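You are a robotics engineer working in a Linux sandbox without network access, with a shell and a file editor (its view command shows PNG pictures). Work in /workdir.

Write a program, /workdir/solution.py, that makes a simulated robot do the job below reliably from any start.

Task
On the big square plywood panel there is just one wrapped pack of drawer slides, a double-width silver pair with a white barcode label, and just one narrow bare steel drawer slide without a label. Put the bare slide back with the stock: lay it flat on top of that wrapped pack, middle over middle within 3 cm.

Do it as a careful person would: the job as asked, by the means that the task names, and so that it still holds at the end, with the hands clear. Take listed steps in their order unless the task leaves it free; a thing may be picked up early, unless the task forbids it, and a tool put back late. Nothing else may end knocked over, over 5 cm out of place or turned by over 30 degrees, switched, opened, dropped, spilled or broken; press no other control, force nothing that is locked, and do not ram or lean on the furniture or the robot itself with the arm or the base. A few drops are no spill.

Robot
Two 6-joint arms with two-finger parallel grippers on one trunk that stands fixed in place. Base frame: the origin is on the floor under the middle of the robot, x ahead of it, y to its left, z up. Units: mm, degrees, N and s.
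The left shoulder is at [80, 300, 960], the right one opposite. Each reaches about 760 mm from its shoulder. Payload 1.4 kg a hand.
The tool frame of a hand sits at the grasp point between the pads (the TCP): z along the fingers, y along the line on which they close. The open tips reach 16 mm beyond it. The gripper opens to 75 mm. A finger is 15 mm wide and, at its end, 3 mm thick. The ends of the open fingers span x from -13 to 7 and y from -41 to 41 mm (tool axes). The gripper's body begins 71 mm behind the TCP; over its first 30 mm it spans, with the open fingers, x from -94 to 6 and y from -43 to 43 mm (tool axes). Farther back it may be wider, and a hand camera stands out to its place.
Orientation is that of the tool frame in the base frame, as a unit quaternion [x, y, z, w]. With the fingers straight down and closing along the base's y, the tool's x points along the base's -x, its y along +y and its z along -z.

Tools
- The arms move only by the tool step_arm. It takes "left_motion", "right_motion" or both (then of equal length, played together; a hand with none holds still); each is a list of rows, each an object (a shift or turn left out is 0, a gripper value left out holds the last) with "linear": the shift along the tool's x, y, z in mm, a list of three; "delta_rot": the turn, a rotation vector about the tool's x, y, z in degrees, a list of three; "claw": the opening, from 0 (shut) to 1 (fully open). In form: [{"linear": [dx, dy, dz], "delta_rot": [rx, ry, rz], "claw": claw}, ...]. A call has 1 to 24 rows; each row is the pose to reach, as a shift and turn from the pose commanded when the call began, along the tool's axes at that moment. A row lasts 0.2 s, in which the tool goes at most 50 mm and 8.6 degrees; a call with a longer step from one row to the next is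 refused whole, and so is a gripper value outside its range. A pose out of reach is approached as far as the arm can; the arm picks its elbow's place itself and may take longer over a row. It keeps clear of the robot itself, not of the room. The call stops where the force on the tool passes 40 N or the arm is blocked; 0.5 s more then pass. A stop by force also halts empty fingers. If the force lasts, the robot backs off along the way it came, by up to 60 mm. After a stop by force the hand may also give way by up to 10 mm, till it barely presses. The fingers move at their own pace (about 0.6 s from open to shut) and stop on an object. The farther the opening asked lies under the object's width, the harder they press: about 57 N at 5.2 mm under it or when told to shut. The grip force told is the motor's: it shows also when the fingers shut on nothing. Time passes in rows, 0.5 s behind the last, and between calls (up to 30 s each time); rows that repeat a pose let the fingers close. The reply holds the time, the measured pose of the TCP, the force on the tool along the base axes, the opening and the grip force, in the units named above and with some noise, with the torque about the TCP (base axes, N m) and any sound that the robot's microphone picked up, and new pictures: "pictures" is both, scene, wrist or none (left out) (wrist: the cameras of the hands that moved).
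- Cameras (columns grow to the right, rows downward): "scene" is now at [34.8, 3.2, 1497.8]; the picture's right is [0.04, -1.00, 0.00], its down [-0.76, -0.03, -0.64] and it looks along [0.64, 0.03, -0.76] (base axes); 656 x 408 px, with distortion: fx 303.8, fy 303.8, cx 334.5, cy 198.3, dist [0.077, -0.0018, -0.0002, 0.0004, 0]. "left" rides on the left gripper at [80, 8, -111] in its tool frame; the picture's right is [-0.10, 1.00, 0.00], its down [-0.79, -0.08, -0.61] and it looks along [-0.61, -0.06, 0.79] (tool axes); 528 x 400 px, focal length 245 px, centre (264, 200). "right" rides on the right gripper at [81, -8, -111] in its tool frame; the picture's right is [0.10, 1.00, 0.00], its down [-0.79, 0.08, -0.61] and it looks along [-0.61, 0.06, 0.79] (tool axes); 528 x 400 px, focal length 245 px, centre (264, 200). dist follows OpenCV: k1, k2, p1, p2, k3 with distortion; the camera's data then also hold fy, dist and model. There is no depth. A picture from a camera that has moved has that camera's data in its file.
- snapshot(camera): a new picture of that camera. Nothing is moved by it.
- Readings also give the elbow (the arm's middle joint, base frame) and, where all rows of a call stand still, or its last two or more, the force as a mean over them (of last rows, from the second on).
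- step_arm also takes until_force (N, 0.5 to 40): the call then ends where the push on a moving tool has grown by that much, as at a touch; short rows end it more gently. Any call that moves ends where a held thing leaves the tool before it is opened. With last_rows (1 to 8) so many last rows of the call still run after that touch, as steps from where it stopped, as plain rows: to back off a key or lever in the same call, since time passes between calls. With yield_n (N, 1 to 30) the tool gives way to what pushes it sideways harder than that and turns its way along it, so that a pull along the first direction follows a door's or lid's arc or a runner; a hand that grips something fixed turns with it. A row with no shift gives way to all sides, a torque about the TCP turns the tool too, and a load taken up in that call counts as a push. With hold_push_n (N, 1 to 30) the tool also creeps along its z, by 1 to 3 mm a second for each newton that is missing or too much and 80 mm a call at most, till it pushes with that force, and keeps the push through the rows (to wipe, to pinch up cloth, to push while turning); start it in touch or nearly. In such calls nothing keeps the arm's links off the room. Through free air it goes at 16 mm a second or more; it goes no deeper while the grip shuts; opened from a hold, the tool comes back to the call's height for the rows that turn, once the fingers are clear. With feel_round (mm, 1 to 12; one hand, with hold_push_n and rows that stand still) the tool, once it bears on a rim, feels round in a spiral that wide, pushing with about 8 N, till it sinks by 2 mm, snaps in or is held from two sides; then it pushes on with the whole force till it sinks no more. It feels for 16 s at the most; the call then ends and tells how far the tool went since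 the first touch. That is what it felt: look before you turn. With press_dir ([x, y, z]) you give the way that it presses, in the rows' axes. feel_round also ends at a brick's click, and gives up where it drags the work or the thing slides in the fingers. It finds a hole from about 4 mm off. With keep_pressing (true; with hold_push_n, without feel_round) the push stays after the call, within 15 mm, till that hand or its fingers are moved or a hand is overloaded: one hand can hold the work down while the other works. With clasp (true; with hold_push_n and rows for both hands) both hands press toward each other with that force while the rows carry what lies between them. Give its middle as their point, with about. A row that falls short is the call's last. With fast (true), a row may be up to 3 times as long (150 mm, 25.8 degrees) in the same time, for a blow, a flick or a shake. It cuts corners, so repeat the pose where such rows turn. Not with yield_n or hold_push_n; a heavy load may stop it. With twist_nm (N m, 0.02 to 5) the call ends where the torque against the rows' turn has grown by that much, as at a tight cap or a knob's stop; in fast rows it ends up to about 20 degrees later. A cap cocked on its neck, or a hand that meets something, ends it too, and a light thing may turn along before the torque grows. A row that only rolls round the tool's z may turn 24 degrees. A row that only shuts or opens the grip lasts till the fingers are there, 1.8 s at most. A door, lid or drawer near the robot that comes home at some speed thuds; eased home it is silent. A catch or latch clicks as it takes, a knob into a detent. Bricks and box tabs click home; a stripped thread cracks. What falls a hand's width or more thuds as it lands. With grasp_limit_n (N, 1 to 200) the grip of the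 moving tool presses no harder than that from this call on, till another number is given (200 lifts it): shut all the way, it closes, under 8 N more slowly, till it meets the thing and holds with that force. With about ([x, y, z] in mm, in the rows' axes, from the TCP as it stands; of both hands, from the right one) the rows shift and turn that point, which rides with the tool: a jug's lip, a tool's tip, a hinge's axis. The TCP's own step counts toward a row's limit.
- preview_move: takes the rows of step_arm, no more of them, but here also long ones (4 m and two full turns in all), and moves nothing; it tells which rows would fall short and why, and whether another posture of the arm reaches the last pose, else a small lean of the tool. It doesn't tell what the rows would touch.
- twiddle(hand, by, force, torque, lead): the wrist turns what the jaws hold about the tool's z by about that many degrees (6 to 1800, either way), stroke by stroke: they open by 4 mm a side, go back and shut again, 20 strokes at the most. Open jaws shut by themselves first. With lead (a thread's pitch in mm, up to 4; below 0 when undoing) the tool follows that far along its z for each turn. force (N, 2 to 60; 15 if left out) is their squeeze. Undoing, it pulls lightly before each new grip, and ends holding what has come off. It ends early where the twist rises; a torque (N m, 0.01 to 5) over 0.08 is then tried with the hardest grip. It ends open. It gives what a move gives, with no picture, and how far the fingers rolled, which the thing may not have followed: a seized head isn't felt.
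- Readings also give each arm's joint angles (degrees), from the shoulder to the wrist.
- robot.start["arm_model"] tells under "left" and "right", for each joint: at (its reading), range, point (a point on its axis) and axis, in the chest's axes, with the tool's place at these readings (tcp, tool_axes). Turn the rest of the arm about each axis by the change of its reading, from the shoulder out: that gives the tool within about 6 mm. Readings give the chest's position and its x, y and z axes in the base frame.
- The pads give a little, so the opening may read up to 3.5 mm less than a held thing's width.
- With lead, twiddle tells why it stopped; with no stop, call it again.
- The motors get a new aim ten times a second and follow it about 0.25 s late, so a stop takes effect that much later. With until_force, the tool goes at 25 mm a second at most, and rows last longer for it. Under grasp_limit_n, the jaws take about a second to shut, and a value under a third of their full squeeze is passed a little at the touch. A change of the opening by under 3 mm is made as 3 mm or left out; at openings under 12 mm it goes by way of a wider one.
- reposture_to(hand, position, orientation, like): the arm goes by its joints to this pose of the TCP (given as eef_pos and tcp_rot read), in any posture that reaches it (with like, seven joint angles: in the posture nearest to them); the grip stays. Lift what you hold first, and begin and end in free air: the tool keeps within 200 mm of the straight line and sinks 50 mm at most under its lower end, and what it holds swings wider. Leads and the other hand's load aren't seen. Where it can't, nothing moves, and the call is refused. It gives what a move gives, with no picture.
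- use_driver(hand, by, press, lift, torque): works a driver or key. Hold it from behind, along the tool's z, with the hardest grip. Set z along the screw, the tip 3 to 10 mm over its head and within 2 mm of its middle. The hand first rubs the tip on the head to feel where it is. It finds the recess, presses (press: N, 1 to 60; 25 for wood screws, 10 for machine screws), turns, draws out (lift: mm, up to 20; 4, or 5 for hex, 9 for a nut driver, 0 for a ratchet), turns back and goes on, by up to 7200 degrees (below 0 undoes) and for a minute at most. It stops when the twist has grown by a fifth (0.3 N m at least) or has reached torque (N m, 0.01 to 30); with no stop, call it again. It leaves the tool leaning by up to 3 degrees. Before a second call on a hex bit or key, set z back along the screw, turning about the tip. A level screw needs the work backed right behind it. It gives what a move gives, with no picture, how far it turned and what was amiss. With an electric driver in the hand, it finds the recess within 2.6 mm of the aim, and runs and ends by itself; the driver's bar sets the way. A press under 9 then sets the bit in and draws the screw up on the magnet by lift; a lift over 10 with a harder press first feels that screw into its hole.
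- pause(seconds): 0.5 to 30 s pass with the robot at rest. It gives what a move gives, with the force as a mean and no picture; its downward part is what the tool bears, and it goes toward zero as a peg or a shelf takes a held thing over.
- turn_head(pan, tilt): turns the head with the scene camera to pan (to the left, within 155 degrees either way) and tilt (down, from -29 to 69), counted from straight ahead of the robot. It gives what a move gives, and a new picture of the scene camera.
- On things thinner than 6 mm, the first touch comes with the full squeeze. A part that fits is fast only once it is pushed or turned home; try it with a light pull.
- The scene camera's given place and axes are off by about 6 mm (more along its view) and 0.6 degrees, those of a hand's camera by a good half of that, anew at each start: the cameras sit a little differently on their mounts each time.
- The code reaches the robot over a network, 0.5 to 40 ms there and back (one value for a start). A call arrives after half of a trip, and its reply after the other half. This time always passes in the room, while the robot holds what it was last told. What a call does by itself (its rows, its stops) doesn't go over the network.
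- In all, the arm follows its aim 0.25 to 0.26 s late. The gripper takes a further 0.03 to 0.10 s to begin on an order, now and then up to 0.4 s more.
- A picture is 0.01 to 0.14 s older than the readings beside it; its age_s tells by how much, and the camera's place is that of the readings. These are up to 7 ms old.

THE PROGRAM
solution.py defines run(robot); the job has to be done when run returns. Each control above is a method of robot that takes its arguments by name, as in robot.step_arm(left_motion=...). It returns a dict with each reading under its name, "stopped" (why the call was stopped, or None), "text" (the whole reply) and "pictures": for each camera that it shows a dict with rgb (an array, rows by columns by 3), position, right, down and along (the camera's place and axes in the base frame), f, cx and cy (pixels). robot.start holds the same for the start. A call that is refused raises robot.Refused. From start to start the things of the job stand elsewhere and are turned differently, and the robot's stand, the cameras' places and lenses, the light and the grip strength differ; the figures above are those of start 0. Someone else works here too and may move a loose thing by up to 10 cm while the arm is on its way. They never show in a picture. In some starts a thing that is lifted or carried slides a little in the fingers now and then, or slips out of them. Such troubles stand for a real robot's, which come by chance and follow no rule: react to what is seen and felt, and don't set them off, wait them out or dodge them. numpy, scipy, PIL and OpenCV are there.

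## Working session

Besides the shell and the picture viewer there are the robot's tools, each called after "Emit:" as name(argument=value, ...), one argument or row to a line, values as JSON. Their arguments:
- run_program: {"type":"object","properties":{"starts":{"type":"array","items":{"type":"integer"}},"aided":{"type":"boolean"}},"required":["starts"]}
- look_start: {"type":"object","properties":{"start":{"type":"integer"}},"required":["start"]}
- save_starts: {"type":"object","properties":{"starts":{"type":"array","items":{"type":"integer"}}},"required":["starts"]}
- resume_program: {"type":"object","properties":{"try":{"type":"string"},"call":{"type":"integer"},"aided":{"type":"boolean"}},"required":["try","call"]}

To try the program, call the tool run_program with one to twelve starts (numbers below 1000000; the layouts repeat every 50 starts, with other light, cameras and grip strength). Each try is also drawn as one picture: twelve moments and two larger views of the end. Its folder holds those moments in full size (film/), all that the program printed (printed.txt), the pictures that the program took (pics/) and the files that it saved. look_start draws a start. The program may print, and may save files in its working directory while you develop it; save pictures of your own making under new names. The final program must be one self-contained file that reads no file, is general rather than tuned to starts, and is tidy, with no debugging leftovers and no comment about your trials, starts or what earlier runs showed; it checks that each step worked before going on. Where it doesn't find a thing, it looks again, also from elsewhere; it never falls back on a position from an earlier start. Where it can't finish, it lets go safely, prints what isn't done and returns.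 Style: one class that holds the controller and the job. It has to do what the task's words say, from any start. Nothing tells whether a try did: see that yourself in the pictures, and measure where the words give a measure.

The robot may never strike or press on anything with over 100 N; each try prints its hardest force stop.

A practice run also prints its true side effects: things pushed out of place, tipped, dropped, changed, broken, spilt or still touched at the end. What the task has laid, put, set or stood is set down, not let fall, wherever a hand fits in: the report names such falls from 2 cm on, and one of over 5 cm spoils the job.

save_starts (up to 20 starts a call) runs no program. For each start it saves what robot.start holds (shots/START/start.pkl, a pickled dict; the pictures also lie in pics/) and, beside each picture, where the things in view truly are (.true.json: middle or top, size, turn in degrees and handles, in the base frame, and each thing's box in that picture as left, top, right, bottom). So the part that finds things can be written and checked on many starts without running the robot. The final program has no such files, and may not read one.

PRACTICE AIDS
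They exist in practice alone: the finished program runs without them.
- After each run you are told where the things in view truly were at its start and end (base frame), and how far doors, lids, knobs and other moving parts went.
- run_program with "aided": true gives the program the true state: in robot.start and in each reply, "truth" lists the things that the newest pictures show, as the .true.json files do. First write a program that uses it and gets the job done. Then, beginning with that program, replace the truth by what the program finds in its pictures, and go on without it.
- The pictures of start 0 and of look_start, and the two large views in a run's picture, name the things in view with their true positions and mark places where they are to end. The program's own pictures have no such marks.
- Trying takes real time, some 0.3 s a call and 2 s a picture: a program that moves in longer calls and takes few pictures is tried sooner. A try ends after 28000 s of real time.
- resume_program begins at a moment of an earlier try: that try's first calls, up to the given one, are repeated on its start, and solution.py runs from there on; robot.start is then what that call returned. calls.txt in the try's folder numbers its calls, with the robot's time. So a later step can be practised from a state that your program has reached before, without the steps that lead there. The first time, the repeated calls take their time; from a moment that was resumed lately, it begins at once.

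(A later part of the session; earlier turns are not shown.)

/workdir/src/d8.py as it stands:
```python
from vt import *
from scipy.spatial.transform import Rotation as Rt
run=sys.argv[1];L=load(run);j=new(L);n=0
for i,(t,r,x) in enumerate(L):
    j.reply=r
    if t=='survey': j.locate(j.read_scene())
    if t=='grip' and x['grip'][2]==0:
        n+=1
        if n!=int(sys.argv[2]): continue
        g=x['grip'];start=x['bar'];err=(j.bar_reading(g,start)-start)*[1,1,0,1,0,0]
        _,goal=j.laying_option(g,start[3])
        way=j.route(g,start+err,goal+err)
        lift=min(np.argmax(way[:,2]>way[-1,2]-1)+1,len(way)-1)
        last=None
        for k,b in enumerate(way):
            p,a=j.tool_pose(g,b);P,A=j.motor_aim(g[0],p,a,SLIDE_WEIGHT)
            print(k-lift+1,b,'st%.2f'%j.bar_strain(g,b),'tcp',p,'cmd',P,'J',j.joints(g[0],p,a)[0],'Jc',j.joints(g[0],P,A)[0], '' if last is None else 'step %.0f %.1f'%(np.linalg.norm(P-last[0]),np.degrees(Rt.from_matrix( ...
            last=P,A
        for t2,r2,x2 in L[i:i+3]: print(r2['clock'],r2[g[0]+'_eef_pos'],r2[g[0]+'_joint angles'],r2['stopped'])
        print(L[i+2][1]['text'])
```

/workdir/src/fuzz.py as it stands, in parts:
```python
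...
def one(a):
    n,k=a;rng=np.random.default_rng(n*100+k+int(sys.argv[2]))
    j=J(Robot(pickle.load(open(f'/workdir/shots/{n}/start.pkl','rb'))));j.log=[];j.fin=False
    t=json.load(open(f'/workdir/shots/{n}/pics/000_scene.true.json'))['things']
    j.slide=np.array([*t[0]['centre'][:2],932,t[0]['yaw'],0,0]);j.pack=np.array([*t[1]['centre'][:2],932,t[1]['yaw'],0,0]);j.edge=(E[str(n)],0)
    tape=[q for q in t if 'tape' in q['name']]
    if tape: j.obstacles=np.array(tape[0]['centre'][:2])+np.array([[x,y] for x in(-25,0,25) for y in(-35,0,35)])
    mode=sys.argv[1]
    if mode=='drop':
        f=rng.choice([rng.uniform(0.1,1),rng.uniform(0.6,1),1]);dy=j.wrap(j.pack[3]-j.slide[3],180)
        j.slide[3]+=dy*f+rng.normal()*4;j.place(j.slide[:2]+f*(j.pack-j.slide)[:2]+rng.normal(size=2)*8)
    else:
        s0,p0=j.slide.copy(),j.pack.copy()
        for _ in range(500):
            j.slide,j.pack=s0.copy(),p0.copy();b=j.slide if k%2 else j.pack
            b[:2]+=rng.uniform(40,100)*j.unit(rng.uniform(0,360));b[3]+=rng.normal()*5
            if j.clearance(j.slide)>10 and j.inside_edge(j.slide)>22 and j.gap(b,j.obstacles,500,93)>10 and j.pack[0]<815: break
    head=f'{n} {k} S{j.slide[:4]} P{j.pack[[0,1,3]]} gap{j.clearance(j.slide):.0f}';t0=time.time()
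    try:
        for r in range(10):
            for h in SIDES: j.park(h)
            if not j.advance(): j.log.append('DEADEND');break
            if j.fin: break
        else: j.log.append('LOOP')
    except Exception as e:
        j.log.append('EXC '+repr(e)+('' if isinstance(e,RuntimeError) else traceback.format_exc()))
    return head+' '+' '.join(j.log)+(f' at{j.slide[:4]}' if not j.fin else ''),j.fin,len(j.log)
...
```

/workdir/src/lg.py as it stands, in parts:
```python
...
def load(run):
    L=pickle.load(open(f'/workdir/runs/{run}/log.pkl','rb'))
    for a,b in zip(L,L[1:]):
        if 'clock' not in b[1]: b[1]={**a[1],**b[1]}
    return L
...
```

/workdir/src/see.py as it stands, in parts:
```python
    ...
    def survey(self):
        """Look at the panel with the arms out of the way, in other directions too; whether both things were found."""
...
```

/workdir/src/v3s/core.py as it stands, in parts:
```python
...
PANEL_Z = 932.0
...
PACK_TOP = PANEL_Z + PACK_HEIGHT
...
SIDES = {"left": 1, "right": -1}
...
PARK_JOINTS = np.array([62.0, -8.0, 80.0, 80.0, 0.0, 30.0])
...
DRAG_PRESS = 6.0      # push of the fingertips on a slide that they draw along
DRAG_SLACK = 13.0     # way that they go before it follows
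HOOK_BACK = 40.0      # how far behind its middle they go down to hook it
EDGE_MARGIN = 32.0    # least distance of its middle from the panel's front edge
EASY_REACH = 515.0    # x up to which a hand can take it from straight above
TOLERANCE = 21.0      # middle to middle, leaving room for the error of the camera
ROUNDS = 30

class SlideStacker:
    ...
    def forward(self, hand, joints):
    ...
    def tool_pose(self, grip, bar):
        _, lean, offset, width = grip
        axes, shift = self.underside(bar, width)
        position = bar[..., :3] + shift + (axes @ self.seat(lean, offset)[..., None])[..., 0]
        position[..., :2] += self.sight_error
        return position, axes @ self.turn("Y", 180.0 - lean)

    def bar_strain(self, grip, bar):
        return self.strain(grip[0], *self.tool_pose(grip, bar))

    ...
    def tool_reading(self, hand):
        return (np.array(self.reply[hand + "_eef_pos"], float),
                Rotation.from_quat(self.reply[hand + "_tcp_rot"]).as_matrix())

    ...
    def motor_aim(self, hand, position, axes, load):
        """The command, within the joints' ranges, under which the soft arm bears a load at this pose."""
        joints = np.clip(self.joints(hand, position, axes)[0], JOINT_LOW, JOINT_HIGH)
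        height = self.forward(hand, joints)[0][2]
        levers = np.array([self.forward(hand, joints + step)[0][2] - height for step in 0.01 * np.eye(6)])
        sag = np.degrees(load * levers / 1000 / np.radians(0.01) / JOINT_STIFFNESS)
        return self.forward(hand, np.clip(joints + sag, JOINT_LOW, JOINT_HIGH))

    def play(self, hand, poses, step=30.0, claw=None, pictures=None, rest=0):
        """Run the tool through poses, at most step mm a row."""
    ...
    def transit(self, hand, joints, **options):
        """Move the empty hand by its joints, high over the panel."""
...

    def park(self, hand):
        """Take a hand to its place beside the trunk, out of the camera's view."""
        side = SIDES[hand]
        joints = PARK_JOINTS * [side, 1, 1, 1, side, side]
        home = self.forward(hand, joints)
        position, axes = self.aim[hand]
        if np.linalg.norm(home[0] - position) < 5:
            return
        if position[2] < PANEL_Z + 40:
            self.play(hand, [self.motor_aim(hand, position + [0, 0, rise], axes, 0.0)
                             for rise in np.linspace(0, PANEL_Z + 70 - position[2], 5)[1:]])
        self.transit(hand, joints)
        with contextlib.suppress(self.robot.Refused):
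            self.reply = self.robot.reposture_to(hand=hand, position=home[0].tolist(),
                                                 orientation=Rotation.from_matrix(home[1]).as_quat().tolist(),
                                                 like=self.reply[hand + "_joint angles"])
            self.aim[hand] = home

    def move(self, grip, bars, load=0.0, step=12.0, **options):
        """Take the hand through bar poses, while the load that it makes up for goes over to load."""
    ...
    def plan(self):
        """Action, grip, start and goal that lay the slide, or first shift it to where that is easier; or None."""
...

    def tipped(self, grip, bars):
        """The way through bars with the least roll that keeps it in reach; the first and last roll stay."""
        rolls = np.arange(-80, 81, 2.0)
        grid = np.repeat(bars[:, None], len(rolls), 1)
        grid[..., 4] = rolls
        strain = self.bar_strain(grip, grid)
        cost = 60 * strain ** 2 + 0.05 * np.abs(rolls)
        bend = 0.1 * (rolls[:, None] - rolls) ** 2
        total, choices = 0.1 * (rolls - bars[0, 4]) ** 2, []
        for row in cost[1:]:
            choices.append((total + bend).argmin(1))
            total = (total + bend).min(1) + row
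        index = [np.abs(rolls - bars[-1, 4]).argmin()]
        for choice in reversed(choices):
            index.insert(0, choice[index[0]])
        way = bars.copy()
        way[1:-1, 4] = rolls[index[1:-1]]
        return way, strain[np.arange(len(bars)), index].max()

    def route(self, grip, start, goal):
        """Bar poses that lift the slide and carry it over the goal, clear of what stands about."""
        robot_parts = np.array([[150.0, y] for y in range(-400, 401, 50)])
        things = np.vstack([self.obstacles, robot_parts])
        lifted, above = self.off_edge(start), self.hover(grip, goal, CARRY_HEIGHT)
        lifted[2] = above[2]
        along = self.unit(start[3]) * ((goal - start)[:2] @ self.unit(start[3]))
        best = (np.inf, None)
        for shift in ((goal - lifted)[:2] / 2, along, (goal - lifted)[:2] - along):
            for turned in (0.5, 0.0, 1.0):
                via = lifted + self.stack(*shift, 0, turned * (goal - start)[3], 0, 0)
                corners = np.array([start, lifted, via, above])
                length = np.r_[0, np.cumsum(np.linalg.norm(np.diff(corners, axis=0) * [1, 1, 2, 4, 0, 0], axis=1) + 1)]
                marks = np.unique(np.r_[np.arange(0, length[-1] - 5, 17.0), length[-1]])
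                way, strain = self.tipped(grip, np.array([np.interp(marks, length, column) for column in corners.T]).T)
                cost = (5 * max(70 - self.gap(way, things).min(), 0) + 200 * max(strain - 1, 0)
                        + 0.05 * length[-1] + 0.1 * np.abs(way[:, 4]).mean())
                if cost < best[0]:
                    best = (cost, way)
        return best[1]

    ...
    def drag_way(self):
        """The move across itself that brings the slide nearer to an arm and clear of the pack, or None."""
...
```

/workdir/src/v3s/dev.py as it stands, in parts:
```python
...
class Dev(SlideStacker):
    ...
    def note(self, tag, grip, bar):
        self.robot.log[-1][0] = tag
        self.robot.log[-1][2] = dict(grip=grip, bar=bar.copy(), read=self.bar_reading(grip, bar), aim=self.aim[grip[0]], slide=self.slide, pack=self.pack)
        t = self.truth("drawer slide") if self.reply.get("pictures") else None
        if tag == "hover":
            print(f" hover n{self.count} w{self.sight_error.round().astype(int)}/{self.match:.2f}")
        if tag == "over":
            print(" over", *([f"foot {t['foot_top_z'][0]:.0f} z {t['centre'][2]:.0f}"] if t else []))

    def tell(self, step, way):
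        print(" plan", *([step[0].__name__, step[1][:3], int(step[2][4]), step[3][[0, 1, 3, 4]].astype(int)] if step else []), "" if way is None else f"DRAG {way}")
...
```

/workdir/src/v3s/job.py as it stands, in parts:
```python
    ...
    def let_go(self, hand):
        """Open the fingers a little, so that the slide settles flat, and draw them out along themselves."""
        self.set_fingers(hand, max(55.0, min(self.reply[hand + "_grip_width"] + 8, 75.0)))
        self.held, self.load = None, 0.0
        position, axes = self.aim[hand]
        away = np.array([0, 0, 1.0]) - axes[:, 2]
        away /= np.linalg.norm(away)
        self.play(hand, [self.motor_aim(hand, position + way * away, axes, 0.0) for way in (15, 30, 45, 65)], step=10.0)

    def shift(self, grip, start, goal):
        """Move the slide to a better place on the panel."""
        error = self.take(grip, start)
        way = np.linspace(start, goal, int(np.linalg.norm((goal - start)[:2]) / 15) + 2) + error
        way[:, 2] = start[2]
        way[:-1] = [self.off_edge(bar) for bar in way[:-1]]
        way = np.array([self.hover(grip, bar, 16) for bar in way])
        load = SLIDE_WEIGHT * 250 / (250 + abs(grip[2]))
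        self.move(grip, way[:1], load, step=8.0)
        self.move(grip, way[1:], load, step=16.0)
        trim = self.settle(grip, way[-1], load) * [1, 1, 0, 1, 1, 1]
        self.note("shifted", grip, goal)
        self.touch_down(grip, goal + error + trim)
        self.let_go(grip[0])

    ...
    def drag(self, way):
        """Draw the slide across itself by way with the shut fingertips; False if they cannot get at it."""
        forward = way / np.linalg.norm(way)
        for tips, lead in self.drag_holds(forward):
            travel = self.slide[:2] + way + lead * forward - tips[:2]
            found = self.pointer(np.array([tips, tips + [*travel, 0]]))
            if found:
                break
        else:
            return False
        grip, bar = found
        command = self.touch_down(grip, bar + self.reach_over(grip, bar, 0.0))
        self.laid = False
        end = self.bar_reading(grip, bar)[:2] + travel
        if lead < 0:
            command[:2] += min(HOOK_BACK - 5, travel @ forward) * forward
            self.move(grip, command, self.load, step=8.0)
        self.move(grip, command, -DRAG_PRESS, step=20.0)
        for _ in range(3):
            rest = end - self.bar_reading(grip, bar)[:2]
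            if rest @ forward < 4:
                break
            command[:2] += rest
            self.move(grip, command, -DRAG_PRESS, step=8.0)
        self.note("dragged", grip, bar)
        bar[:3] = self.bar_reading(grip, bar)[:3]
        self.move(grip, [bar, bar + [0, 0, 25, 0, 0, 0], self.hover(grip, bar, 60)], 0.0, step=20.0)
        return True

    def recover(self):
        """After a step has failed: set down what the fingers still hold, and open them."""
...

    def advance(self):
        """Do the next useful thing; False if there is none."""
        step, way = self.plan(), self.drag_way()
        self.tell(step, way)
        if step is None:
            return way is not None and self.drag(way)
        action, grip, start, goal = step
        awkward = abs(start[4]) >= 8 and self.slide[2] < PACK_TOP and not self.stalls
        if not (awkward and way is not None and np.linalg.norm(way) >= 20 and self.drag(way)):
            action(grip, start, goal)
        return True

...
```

```bash
cd /workdir/src; python - <<'E'
t=open('core.py').read()
old=t[t.index('    def tipped('):t.index('    def route(')]
new='''    def tipped(self, grip, bars):
        """The way through bars with the least roll that keeps it in reach; the first and last roll stay.

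        Roll costs most at the start, so that the elbow bends a little all along. Its friction then
        helps to bear the load.
        """
        rolls = np.arange(-80, 81, 1.0)
        grid = np.repeat(bars[:, None], len(rolls), 1)
        grid[..., 4] = rolls
        strain = self.bar_strain(grip, grid)
        cost = 60 * strain ** 2 + np.linspace(5, 0.05, len(bars))[:, None] * np.abs(rolls)
        bend = 0.2 * (rolls[:, None] - rolls) ** 2
        total, choices = 0.2 * (rolls - bars[0, 4]) ** 2, []
        for row in cost[1:]:
            choices.append((total + bend).argmin(1))
            total = (total + bend).min(1) + row
        index = [np.abs(rolls - bars[-1, 4]).argmin()]
        for choice in reversed(choices):
            index.insert(0, choice[index[0]])
        way = bars.copy()
        way[1:-1, 4] = rolls[index[1:-1]]
        return way, strain[np.arange(len(bars)), index].max()

'''
t=t.replace(old,new)
t=t.replace("marks = np.unique(np.r_[np.arange(0, length[-1] - 5, 17.0), length[-1]])","marks = np.linspace(0, length[-1], int(length[-1] / 17) + 2)")
open('core.py','w').write(t)
E
python d8.py 025_start125 1 | head -26 | cut -c1-48,95-220; python d8.py 025_start167 2 | head -24| cut -c1-48,95-220;  python d8.py 025_start79 1 | head -26| cut -c1-48,95-220; python d8.py 021_start32 1 | head -26| cut -c1-48,95-220
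```

```text
-8 [536.  126.4 932.  -88.8   4.    0. ] st0.50 ] J [-14.6  47.3  31.1  88.9 -27.7 -72.1] Jc [-14.6  45.5  30.   87.6 -28.9 -72.2] 
-7 [539.4 126.4 940.2 -88.8   7.    0. ] st0.28 ] J [-14.8  44.1  35.   85.3 -26.8 -72.1] Jc [-14.8  42.3  33.9  83.7 -28.  -72.3] step 11 3.5
-6 [542.8 126.4 948.4 -88.8   9.    0. ] st0.23 ] J [-15.   42.7  35.8  84.1 -26.3 -72.2] Jc [-15.   40.8  34.6  82.2 -27.3 -72.4] step 10 2.3
-5 [546.1 126.4 956.7 -88.8  11.    0. ] st0.19 4.7] J [-15.1  41.3  36.4  82.9 -25.7 -72.2] Jc [-15.1  39.5  35.2  80.8 -26.7 -72.5] step 10 2.3
-4 [549.5 126.4 964.9 -88.8  13.    0. ] st0.15 4.6] J [-15.2  40.   37.1  81.7 -25.1 -72.3] Jc [-15.2  38.1  35.8  79.3 -26.1 -72.6] step 10 2.3
-3 [552.9 126.4 973.1 -88.8  15.    0. ] st0.12 4.6] J [-15.3  38.8  37.7  80.4 -24.6 -72.5] Jc [-15.3  36.9  36.4  77.9 -25.5 -72.8] step 10 2.3
-2 [556.2 126.4 981.3 -88.8  16.    0. ] st0.26 1033.8] J [-15.3  39.1  35.4  81.5 -24.3 -72.6] Jc [-15.3  37.2  34.1  78.8 -25.2 -73. ] step 10 1.1
-1 [559.6 126.4 989.5 -88.8  18.    0. ] st0.22 1043.9] J [-15.4  37.9  35.9  80.3 -23.7 -72.7] Jc [-15.4  36.   34.6  77.3 -24.5 -73.1] step 10 2.3
0 [570.7 125.7 993.  -88.9  21.    0. ] st0.17 t050.6] J [-15.5  37.5  36.7  77.2 -23.  -73.2] Jc [-15.5  35.5  35.4  74.  -23.7 -73.7] step 13 3.5
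1 [587.4 124.5 993.  -89.1  25.    0. ] st0.05 t055.3] J [-15.4  37.2  38.6  72.1 -22.1 -74. ] Jc [-15.4  35.1  37.2  68.4 -22.8 -74.6] step 17 4.6
2 [604.2 123.3 993.  -89.3  28.    0. ] st0.11 t059. ] J [-15.3  38.4  37.8  69.2 -21.6 -74.8] Jc [-15.3  36.3  36.3  65.1 -22.2 -75.5] step 16 3.5
3 [620.9 122.1 993.  -89.5  31.    0. ] st0.17 t062.8] J [-15.2  39.8  36.9  66.1 -21.2 -75.6] Jc [-15.2  37.6  35.4  61.8 -21.7 -76.3] step 16 3.5
4 [637.6 120.9 993.  -89.7  35.    0. ] st0.04 t067.6] J [-15.1  39.7  38.9  60.6 -20.5 -76.5] Jc [-15.1  37.5  37.4  55.9 -20.9 -77.3] step 16 4.6
5 [654.3 119.7 993.  -89.9  38.    0. ] st0.10 t071.4] J [-15.   41.3  37.9  57.4 -20.1 -77.4] Jc [-15.   39.   36.3  52.4 -20.5 -78.2] step 16 3.4
6 [671.  118.5 993.  -90.1  41.    0. ] st0.17 t075.1] J [-14.8  43.   36.8  54.3 -19.8 -78.2] Jc [-14.8  40.6  35.2  49.  -20.2 -79.1] step 16 3.4
7 [687.8 117.3 993.  -90.3  45.    0. ] st0.07 t079.6] J [-14.7  43.5  38.4  48.6 -19.4 -79.2] Jc [-14.7  41.1  36.7  43.  -19.7 -80.2] step 15 4.5
8 [704.5 116.1 993.  -90.5  49.    0. ] st0.00 t083.9] J [-14.6  44.4  39.6  43.  -19.  -80.3] Jc [-14.6  42.   37.8  37.  -19.2 -81.3] step 15 4.5
9 [721.2 114.9 993.  -90.6  52.    0. ] st0.12 t087.2] J [-14.4  46.7  37.6  40.  -18.9 -81.1] Jc [-14.4  44.2  35.9  33.8 -19.1 -82.2] step 15 3.3
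10 [737.9 113.7 993.  -90.8  56.    0. ] st0.10 1091. ] J [-14.2  48.3  37.9  34.6 -18.7 -82.2] Jc [-14.2  45.7  36.1  28.1 -18.9 -83.3] step 14 4.4
11 [754.6 112.5 993.  -91.   61.    0. ] st0.00 1094.9] J [-14.1  49.4  39.9  26.9 -18.4 -83.4] Jc [-14.1  46.8  38.1  20.2 -18.6 -84.6] step 13 5.4
12 [771.4 111.3 993.  -91.2  66.    0. ] st0.00 1098.2] J [-13.9  51.3  40.7  19.7 -18.3 -84.6] Jc [-13.9  48.7  38.9  12.7 -18.4 -85.9] step 12 5.4
13 [788.1 110.1 993.  -91.4  71.    0. ] st0.00 1100.7] J [-13.7  54.1  40.2  13.  -18.3 -85.8] Jc [-13.7  51.4  38.3   5.8 -18.4 -87.1] step 12 5.3
14 [804.8 108.9 993.  -91.6  76.    0. ] st0.09 1102.6] J [-13.5  57.7  38.1   7.  -18.4 -87. ] Jc [-13.5  54.9  36.2  -0.5 -18.5 -88.3] step 12 5.3
75.2 [534.1, 134.6, 950.5] [14.6, 44.8, 0.0, 49.
79.7 [560.2, 136.3, 1008.7] [15.6, 33.9, 0.0, 59
82.6 [675.6, 128.1, 977.3] [14.7, 44.0, 0.0, 62.and): the arm was blocked; the commanded pose is now the measured one
-8 [ 509.4  125.5  932.  -101.7    8.     0. ] s 973.6] J [-19.   39.7  42.9  86.9 -18.8 -82.3] Jc [-19.   38.   41.7  85.6 -19.2 -82.5] 
-7 [ 510.8  125.5  940.2 -101.7    9.     0. ] s 982.6] J [-19.   39.1  42.2  87.2 -18.7 -82.3] Jc [-19.   37.3  41.   85.9 -19.1 -82.6] step 9 1.2
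-6 [ 512.2  125.5  948.3 -101.7   10.     0. ] s 991.5] J [-19.   38.5  41.4  87.6 -18.6 -82.4] Jc [-19.   36.7  40.2  86.2 -18.9 -82.6] step 9 1.2
-5 [ 513.7  125.5  956.5 -101.7   11.     0. ] s.6 1000.5] J [-19.   37.9  40.5  88.1 -18.4 -82.4] Jc [-19.   36.1  39.4  86.5 -18.8 -82.7] step 9 1.2
-4 [ 515.1  125.5  964.7 -101.7   13.     0. ] s.6 1010.2] J [-19.   35.9  42.2  86.4 -18.2 -82.4] Jc [-19.   34.1  41.   84.5 -18.5 -82.7] step 10 2.3
-3 [ 516.6  125.5  972.8 -101.7   14.     0. ] s.7 1019.2] J [-19.   35.4  41.3  86.9 -18.1 -82.5] Jc [-19.   33.6  40.1  84.9 -18.4 -82.8] step 9 1.2
-2 [ 518.   125.5  981.  -101.7   15.     0. ] s128.8 1028.2] J [-19.   35.   40.2  87.3 -17.9 -82.5] Jc [-19.   33.2  39.   85.2 -18.2 -82.9] step 9 1.1
-1 [ 519.4  125.5  989.2 -101.7   16.     0. ] s128.9 1037.2] J [-19.   34.7  39.1  87.9 -17.8 -82.6] Jc [-19.   32.9  37.8  85.6 -18.1 -82.9] step 9 1.1
0 [ 528.6  123.4  993.  -101.5   18.     0. ] st26.8 1043.2] J [-19.   35.   38.2  86.5 -17.5 -82.5] Jc [-19.   33.1  36.9  84.  -17.8 -83. ] step 11 2.3
1 [ 544.4  119.4  993.  -101.3   21.     0. ] st22.8 1046.8] J [-19.   35.6  38.   83.  -17.1 -82.5] Jc [-19.   33.7  36.7  80.2 -17.3 -82.9] step 17 3.5
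2 [ 560.3  115.4  993.  -101.1   24.     0. ] st18.8 1050.6] J [-19.1  36.3  37.9  79.4 -16.6 -82.4] Jc [-19.1  34.3  36.6  76.2 -16.8 -83. ] step 16 3.5
3 [ 576.2  111.4  993.  -100.9   27.     0. ] st14.9 1054.4] J [-19.1  37.   37.9  75.7 -16.1 -82.4] Jc [-19.1  35.   36.5  72.2 -16.2 -83. ] step 16 3.5
4 [ 592.1  107.5  993.  -100.6   30.     0. ] st11.1 1058.4] J [-19.1  37.8  37.9  72.  -15.6 -82.4] Jc [-19.1  35.7  36.5  68.  -15.7 -83. ] step 16 3.5
5 [ 607.9  103.5  993.  -100.4   33.     0. ] st07.3 1062.3] J [-19.2  38.7  37.9  68.1 -15.1 -82.4] Jc [-19.2  36.5  36.5  63.8 -15.1 -83.1] step 16 3.5
6 [ 623.8   99.5  993.  -100.2   36.     0. ] st03.6 1066.2] J [-19.2  39.6  37.9  64.2 -14.5 -82.5] Jc [-19.2  37.5  36.4  59.6 -14.5 -83.3] step 16 3.4
7 [ 639.7   95.5  993.  -100.1   39.     0. ] st99.9 1070.1] J [-19.2  40.8  37.7  60.4 -14.1 -82.7] Jc [-19.2  38.6  36.1  55.5 -14.1 -83.6] step 15 3.4
8 [ 655.6   91.5  993.  -100.1   42.     0. ] st96.3 1074. ] J [-19.2  42.1  37.3  56.6 -13.8 -83.1] Jc [-19.2  39.8  35.7  51.4 -13.7 -84. ] step 15 3.4
9 [ 671.5   87.5  993.  -100.1   46.     0. ] st92.9 1078.6] J [-19.2  42.3  39.6  50.2 -13.4 -83.5] Jc [-19.2  40.   38.   44.6 -13.3 -84.5] step 15 4.5
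10 [ 687.4   83.6  993.  -100.1   49.     0. ] s 89.4 1082.2] J [-19.2  44.1  38.8  46.4 -13.1 -83.9] Jc [-19.2  41.7  37.1  40.6 -13.  -84.9] step 15 3.4
11 [ 703.3   79.6  993.  -100.1   53.     0. ] s 86.2 1086.4] J [-19.2  44.9  40.3  40.2 -12.7 -84.4] Jc [-19.2  42.5  38.6  34.1 -12.6 -85.5] step 14 4.4
12 [ 719.2   75.6  993.  -100.1   56.     0. ] s 82.9 1089.7] J [-19.2  47.2  38.6  36.7 -12.5 -84.8] Jc [-19.2  44.7  36.9  30.3 -12.3 -86. ] step 14 3.3
13 [ 735.1   71.6  993.  -100.1   60.     0. ] s 79.8 1093.3] J [-19.1  48.9  39.   30.8 -12.1 -85.4] Jc [-19.1  46.3  37.2  24.2 -12.  -86.6] step 13 4.4
219.2 [508.1, 132.6, 954.9] [18.9, 39.6, 0.0, 56
223.4 [522.1, 131.2, 1013.7] [19.3, 28.1, 0.0, 6
-8 [ 502.1 -112.9  932.   -89.6    0.     0. ] s106.3  977.8] J [   9.5   40.5   50.1   85.2   24.7 -100.1] Jc [   9.5   38.7   49.    84.5   28.  -100.1] 
-7 [ 505.4 -112.9  940.1  -89.6    0.     0. ] s106.4  986. ] J [   9.5   41.5   46.6   87.8   24.7 -100. ] Jc [   9.5   39.7   45.5   87.1   28.  -100. ] step 9 0.0
-6 [ 508.7 -112.9  948.2  -89.6    1.     0. ] s106.4  994.8] J [   9.4   41.4   44.8   88.7   24.5 -100. ] Jc [   9.4   39.6   43.7   87.8   27.9 -100. ] step 9 1.1
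-5 [ 512.  -112.9  956.3  -89.6    3.     0. ] s106.4 1004.2] J [   9.5   40.2   44.9   87.8   24.2 -100. ] Jc [   9.5   38.4   43.8   86.7   27.5 -100. ] step 10 2.2
-4 [ 515.4 -112.9  964.3  -89.6    5.     0. ] s106.5 1013.7] J [   9.5   39.    44.9   86.9   23.9 -100. ] Jc [   9.5   37.3   43.8   85.6   27.2 -100.1] step 10 2.2
-3 [ 518.7 -112.9  972.4  -89.6    6.     0. ] s106.5 1022.5] J [  9.5  39.2  42.9  87.8  23.7 -99.9] Jc [   9.5   37.4   41.8   86.5   27.  -100.1] step 9 1.1
-2 [ 522.  -112.9  980.5  -89.6    8.     0. ] s106.5 1031.9] J [  9.5  38.1  42.9  86.9  23.4 -99.9] Jc [   9.5   36.3   41.8   85.3   26.6 -100.1] step 10 2.2
-1 [ 525.3 -112.9  988.6  -89.6    9.     0. ] s106.6 1040.7] J [  9.5  38.3  40.7  87.9  23.2 -99.8] Jc [   9.5   36.5   39.6   86.2   26.4 -100.1] step 9 1.1
0 [ 533.9 -109.7  993.   -89.8   11.     0. ] st03.5 1047. ] J [   9.9   38.8   39.2   86.9   22.8 -100.3] Jc [   9.9   36.9   38.    84.9   25.9 -100.6] step 11 2.3
1 [ 548.8 -102.8  993.   -90.3   14.     0. ] st96.5 1050.2] J [  10.6   39.6   38.2   83.6   21.9 -101.4] Jc [  10.6   37.7   36.9   81.3   24.9 -101.8] step 16 3.5
2 [563.6 -95.9 993.  -90.8  17.    0. ] st0.15 t053.5] J [  11.4   40.5   37.2   80.4   20.9 -102.4] Jc [  11.4   38.6   35.9   77.6   23.8 -102.8] step 16 3.5
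3 [578.5 -89.  993.  -91.2  20.    0. ] st0.21 t056.8] J [  12.1   41.6   36.2   77.2   19.8 -103.4] Jc [  12.1   39.5   34.8   74.    22.6 -103.8] step 16 3.5
4 [593.4 -82.2 993.  -91.7  23.    0. ] st0.27 t060.3] J [  12.9   42.7   35.1   73.9   18.7 -104.1] Jc [  12.9   40.6   33.7   70.4   21.2 -104.7] step 16 3.5
5 [608.2 -75.3 993.  -92.2  27.    0. ] st0.27 t064.6] J [  13.7   42.6   36.6   68.5   17.1 -104.7] Jc [  13.7   40.4   35.2   64.5   19.5 -105.4] step 16 4.6
6 [623.1 -68.4 993.  -92.6  30.    0. ] st0.33 t068.2] J [  14.4   44.    35.3   65.4   15.8 -105.3] Jc [  14.4   41.8   33.8   61.1   17.9 -106. ] step 16 3.4
7 [638.  -61.5 993.  -93.1  33.    0. ] st0.37 t071.7] J [  15.1   45.6   33.7   62.3   14.3 -105.7] Jc [  15.1   43.3   32.2   57.7   16.3 -106.4] step 16 3.4
8 [652.8 -54.6 993.  -93.6  37.    0. ] st0.38 t076. ] J [  15.8   46.1   34.8   57.    12.5 -105.8] Jc [  15.8   43.7   33.2   52.    14.3 -106.6] step 15 4.5
9 [667.7 -47.7 993.  -94.1  41.    0. ] st0.37 t080.2] J [  16.6   46.9   35.4   51.9   10.7 -105.7] Jc [  16.6   44.5   33.8   46.5   12.3 -106.6] step 15 4.5
10 [682.5 -40.8 993.  -94.5  46.    0. ] st0.32 1084.9] J [  17.4   46.9   38.1   44.5    8.5 -105.2] Jc [  17.4   44.5   36.4   38.8    9.9 -106.2] step 15 5.5
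11 [697.4 -33.9 993.  -95.   51.    0. ] st0.25 1089.2] J [  18.2   47.6   40.    37.5    6.4 -104.5] Jc [  18.2   45.1   38.2   31.3    7.5 -105.5] step 14 5.5
12 [712.3 -27.  993.  -95.5  55.    0. ] st0.17 1092.7] J [  18.9   49.6   39.    32.9    4.5 -103.7] Jc [  18.9   47.    37.2   26.5    5.4 -104.8] step 14 4.4
13 [727.1 -20.1 993.  -95.9  58.    0. ] st0.27 1095.5] J [  19.4   52.8   35.1   30.8    3.  -103.1] Jc [  19.4   50.2   33.3   24.2    3.8 -104.3] step 14 3.3
30.4 [501.8, -115.2, 948.9] [9.3, 39.4, 0.0, 66.
34.6 [530.3, -105.5, 1038.0] [10.3, 31.0, 0.0, 6ht hand): the held thing left the tool; the commanded pose is now the measured one
35.8 [530.3, -105.6, 1038.0] [10.3, 31.0, 0.0, 6
clock: 35.8
-8 [448.4 -57.8 932.  -90.4   0.    0. ] st0.12 ] J [-36.6  44.9  37.6  75.  -27.6 -48.2] Jc [-36.6  43.   36.4  73.  -28.9 -48.2] 
-7 [448.4 -57.8 940.3 -90.4   0.    0. ] st0.29 ] J [-36.6  45.4  34.9  77.3 -27.6 -48.2] Jc [-36.6  43.4  33.7  75.3 -28.9 -48.2] step 8 0.0
-6 [448.4 -57.8 948.6 -90.4   1.    0. ] st0.32 ] J [-36.9  44.7  34.2  77.8 -26.9 -48.2] Jc [-36.9  42.7  33.   75.8 -28.2 -48.3] step 9 1.1
-5 [448.4 -57.8 957.  -90.4   3.    0. ] st0.23 3.6] J [-37.3  42.7  35.8  76.7 -25.7 -48.3] Jc [-37.3  40.8  34.5  74.4 -26.9 -48.4] step 10 2.3
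-4 [448.4 -57.8 965.3 -90.4   4.    0. ] st0.28 2.6] J [-37.5  42.1  34.9  77.4 -25.  -48.4] Jc [-37.5  40.2  33.7  75.  -26.2 -48.5] step 9 1.1
-3 [448.4 -57.8 973.6 -90.4   6.    0. ] st0.20 2.4] J [-38.   40.3  36.2  76.3 -23.7 -48.5] Jc [-38.   38.3  35.   73.8 -24.7 -48.7] step 10 2.2
-2 [448.4 -57.8 981.9 -90.4   7.    0. ] st0.27 1031.4] J [-38.2  39.8  35.2  77.1 -23.1 -48.6] Jc [-38.2  37.9  33.9  74.4 -24.  -48.8] step 9 1.1
-1 [448.4 -57.8 990.3 -90.4   8.    0. ] st0.33 1040.4] J [-38.5  39.4  34.1  77.9 -22.4 -48.7] Jc [-38.5  37.4  32.8  75.1 -23.3 -48.9] step 9 1.1
0 [448.5 -46.6 993.  -90.4   7.    0. ] st0.31 t041.7] J [-37.1  38.7  34.4  79.4 -23.6 -49.7] Jc [-37.1  36.8  33.2  76.8 -24.6 -49.8] step 12 1.1
1 [448.7 -29.9 993.  -90.4   5.    0. ] st0.27 t039.3] J [-35.   38.1  35.2  81.6 -25.6 -51.2] Jc [-35.   36.2  33.9  79.2 -26.7 -51.3] step 17 2.3
2 [448.8 -13.2 993.  -90.4   3.    0. ] st0.25 t036.8] J [-32.8  37.8  35.4  84.  -27.5 -53. ] Jc [-32.8  36.   34.2  81.9 -28.8 -53. ] step 17 2.3
3 [448.9   3.5 993.  -90.4   2.    0. ] st0.13 t035.2] J [-30.8  36.5  37.4  85.1 -28.7 -54.9] Jc [-30.8  34.7  36.3  83.2 -30.1 -54.9] step 17 1.2
4 [449.   20.3 993.  -90.4   1.    0. ] st0.12 t033.7] J [-28.7  35.5  39.   86.4 -29.9 -56.9] Jc [-28.7  33.7  37.8  84.7 -31.4 -56.9] step 17 1.2
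5 [449.2  37.  993.  -90.4   1.    0. ] st0.11 t032.9] J [-26.7  33.5  42.1  86.4 -30.5 -59.1] Jc [-26.7  31.7  41.   84.8 -32.1 -59.1] step 17 0.1
6 [449.3  53.7 993.  -90.4   1.    0. ] st0.14 t032.2] J [-24.7  31.7  44.7  86.6 -31.1 -61.3] Jc [-24.7  30.1  43.6  85.1 -32.7 -61.3] step 17 0.1
7 [449.4  70.4 993.  -90.4   1.    0. ] st0.18 t031.4] J [-22.6  30.3  46.9  87.1 -31.7 -63.6] Jc [-22.6  28.6  45.8  85.7 -33.3 -63.7] step 17 0.1
8 [449.5  87.1 993.  -90.4   2.    0. ] st0.11 t031.4] J [-20.6  27.9  50.5  86.3 -31.9 -66. ] Jc [-20.6  26.3  49.3  84.9 -33.5 -66.1] step 17 1.1
9 [449.7 103.8 993.  -90.4   2.    0. ] st0.19 t030.7] J [-18.4  26.9  51.9  87.3 -32.5 -68.6] Jc [-18.4  25.3  50.7  86.  -34.1 -68.6] step 17 0.2
10 [449.8 120.5 993.  -90.4   3.    0. ] st0.16 1030.8] J [-16.2  24.9  54.6  86.9 -32.7 -71.1] Jc [-16.2  23.4  53.5  85.6 -34.4 -71.2] step 17 1.1
11 [449.9 137.3 993.  -90.4   4.    0. ] st0.14 1030.8] J [-14.   23.2  57.   86.7 -33.  -73.8] Jc [-14.   21.7  55.9  85.4 -34.6 -73.9] step 17 1.1
12 [450.  154.  993.  -90.4   5.    0. ] st0.14 1030.9] J [-11.7  21.7  59.   86.7 -33.3 -76.6] Jc [-11.7  20.2  57.9  85.4 -35.  -76.7] step 17 1.1
13 [450.2 170.7 993.  -90.4   6.    0. ] st0.15 1031. ] J [ -9.3  20.4  60.8  86.8 -33.6 -79.4] Jc [ -9.3  18.9  59.6  85.6 -35.3 -79.6] step 17 1.1
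14 [453.  184.7 993.  -90.5   7.    0. ] st0.18 1031.3] J [ -7.2  20.   61.3  87.2 -33.9 -82. ] Jc [ -7.2  18.5  60.2  85.9 -35.6 -82.2] step 14 1.1
15 [469.6 184.5 993.  -90.8   9.    0. ] st0.11 1033.5] J [ -7.   22.1  58.5  86.3 -33.8 -82.7] Jc [ -7.   20.6  57.3  84.8 -35.5 -82.9] step 17 2.4
16 [486.3 184.4 993.  -91.2  11.    0. ] st0.03 1035.7] J [ -6.7  24.3  55.6  85.4 -33.8 -83.4] Jc [ -6.7  22.7  54.4  83.7 -35.4 -83.7] step 17 2.4
17 [502.9 184.3 993.  -91.5  12.    0. ] st0.11 1037.2] J [ -6.5  27.7  50.6  86.3 -33.8 -84.1] Jc [ -6.5  26.1  49.5  84.5 -35.5 -84.4] step 17 1.2
```

```bash
cd /workdir/src; python - <<'E'
t=open('core.py').read()
old=t[t.index('    def park('):t.index('        self.transit(hand, joints)\n        with contextlib')]
new='''    def withdraw(self, hand, rise):
        """Draw the fingers up and out along themselves."""
        position, axes = self.aim[hand]
        away = np.array([0, 0, 1.0]) - axes[:, 2]
        self.play(hand, [self.motor_aim(hand, position + height * away / away[2], axes, 0.0)
                         for height in np.linspace(0, rise, 5)[1:]], step=12.0)

    def park(self, hand):
        """Take a hand to its place beside the trunk, out of the camera's view."""
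        side = SIDES[hand]
        joints = PARK_JOINTS * [side, 1, 1, 1, side, side]
        home = self.forward(hand, joints)
        if np.linalg.norm(home[0] - self.aim[hand][0]) < 5:
            return
        for _ in range(3):
            height = self.tool_reading(hand)[0][2] - PANEL_Z
            if height < 45:
                self.withdraw(hand, 70 - height)
'''
t=t.replace(old,new)
t=t.replace('''DRAG_SLACK = 13.0 ''','''DRAG_SPRING = 60.0    # most by which the soft arm may be bent for that push
DRAG_SLACK = 13.0 ''')
t=t.replace('''# way that they go before it follows''','''# way that the fingertips go before the slide follows''').replace("# how far behind its middle they go down to hook it","# how far behind its middle they go down to hook it")
t=t.replace('''TOLERANCE = 21.0      # middle to middle, leaving room for the error of the camera
''','''GOOD_MISS = 21.0      # middle to middle, from which on it is laid again if a hand can take it
WORST_MISS = 26.0     # the most that counts as done, leaving room for the error of the camera
''')
open('core.py','w').write(t)

t=open('job.py').read()
old=t[t.index('        position, axes = self.aim[hand]\n        away'):t.index('    def shift(')]
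t=t.replace(old,'        self.withdraw(hand, 60.0)\n\n').replace('so that the slide settles flat, and draw them out along themselves.','so that the slide settles flat, and draw them out.')
t=t.replace('''        self.move(grip, command, -DRAG_PRESS, step=20.0)
''','''        pose = self.tool_pose(grip, command)
        press = min(DRAG_PRESS, DRAG_SPRING / np.linalg.norm(self.motor_aim(grip[0], *pose, -1.0)[0] - pose[0]))
        self.move(grip, command, -press, step=20.0)
''').replace("self.move(grip, command, -DRAG_PRESS, step=8.0)","self.move(grip, command, -press, step=8.0)")
old=t[t.index('    def advance('):]
new='''    def advance(self, step):
        """Carry out a planned step, or first draw the slide nearer; False if there is nothing to do."""
        way = self.drag_way()
        self.tell(step, way)
        if step is None:
            return way is not None and self.drag(way)
        action, grip, start, goal = step
        awkward = abs(start[4]) >= 8 and self.slide[2] < PACK_TOP and not self.stalls
        if not (awkward and way is not None and np.linalg.norm(way) >= 20 and self.drag(way)):
            action(grip, start, goal)
        return True

    def work(self):
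        """Go on till the slide is seen to lie on the middle of the pack, with the hands clear."""
        for rounds_left in range(ROUNDS, -1, -1):
            try:
                self.recover()
                if not self.survey():
                    print("Not done: the slide and the pack are not both to be found.")
                    return
                miss = self.slide[:2] - self.pack[:2]
                distance, on_pack = np.linalg.norm(miss), self.slide[2] == PACK_TOP
                if self.laid and on_pack and distance >= GOOD_MISS:
                    self.lay_error = np.clip(self.lay_error + 0.6 * miss, -15, 15)
                good = self.laid and on_pack and distance < GOOD_MISS
                step = self.plan() if rounds_left and not good else None
                if on_pack and distance < WORST_MISS and (step is None or step[0] != self.lay):
                    print(f"Done: the slide lies on the pack, {distance:.0f} mm from its middle"
                          + ("." if self.laid else ", where it came to rest after a slip or a stop."))
                    return
                if not rounds_left or not self.advance(step):
                    print(f"Not done: the slide is {distance:.0f} mm from the middle of the pack, "
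                          "and it could not be taken and set down there.")
                    return
            except (RuntimeError, self.robot.Refused) as problem:
                print("Trying again:", problem)
        print("Not done: the arms could not be cleared for a last look at the slide.")
'''
t=t.replace(old,new)
open('job.py','w').write(t)
f=open('fuzz.py').read().replace("j.advance()","j.advance(j.plan())");open('fuzz.py','w').write(f)
d=open('dev.py').read()
d=d.replace('''if t else []))

    def tell''','''if t else []), "lag", round(np.linalg.norm(self.aim[grip[0]][0] - self.tool_reading(grip[0])[0])))

    def tell''')
open('dev.py','w').write(d)
E
sed -n 34,50p core.py; cat core.py see.py job.py dev.py > ../solution.py; python -c "import sys;sys.path.insert(0,'/workdir');import solution"
```

```text
HEAD_POSES = [(0, 48), (20, 44), (-20, 44), (0, 60), (8, 38), (-8, 54)]
HOVER = 42.0          # height of the fingertips for the last look before they go down
CARRY_HEIGHT = 46.0   # height of the carried slide over the pack
TRAILING = 0.02       # share of its way by which the soft arm stays behind
DRAG_PRESS = 6.0      # push of the fingertips on a slide that they draw along
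DRAG_SPRING = 60.0    # most by which the soft arm may be bent for that push
DRAG_SLACK = 13.0     # way that the fingertips go before the slide follows
HOOK_BACK = 40.0      # how far behind its middle they go down to hook it
EDGE_MARGIN = 32.0    # least distance of its middle from the panel's front edge
EASY_REACH = 515.0    # x up to which a hand can take it from straight above
GOOD_MISS = 21.0      # middle to middle, from which on it is laid again if a hand can take it
WORST_MISS = 26.0     # the most that counts as done, leaving room for the error of the camera
ROUNDS = 30


class SlideStacker:
    """Controller and job.
```

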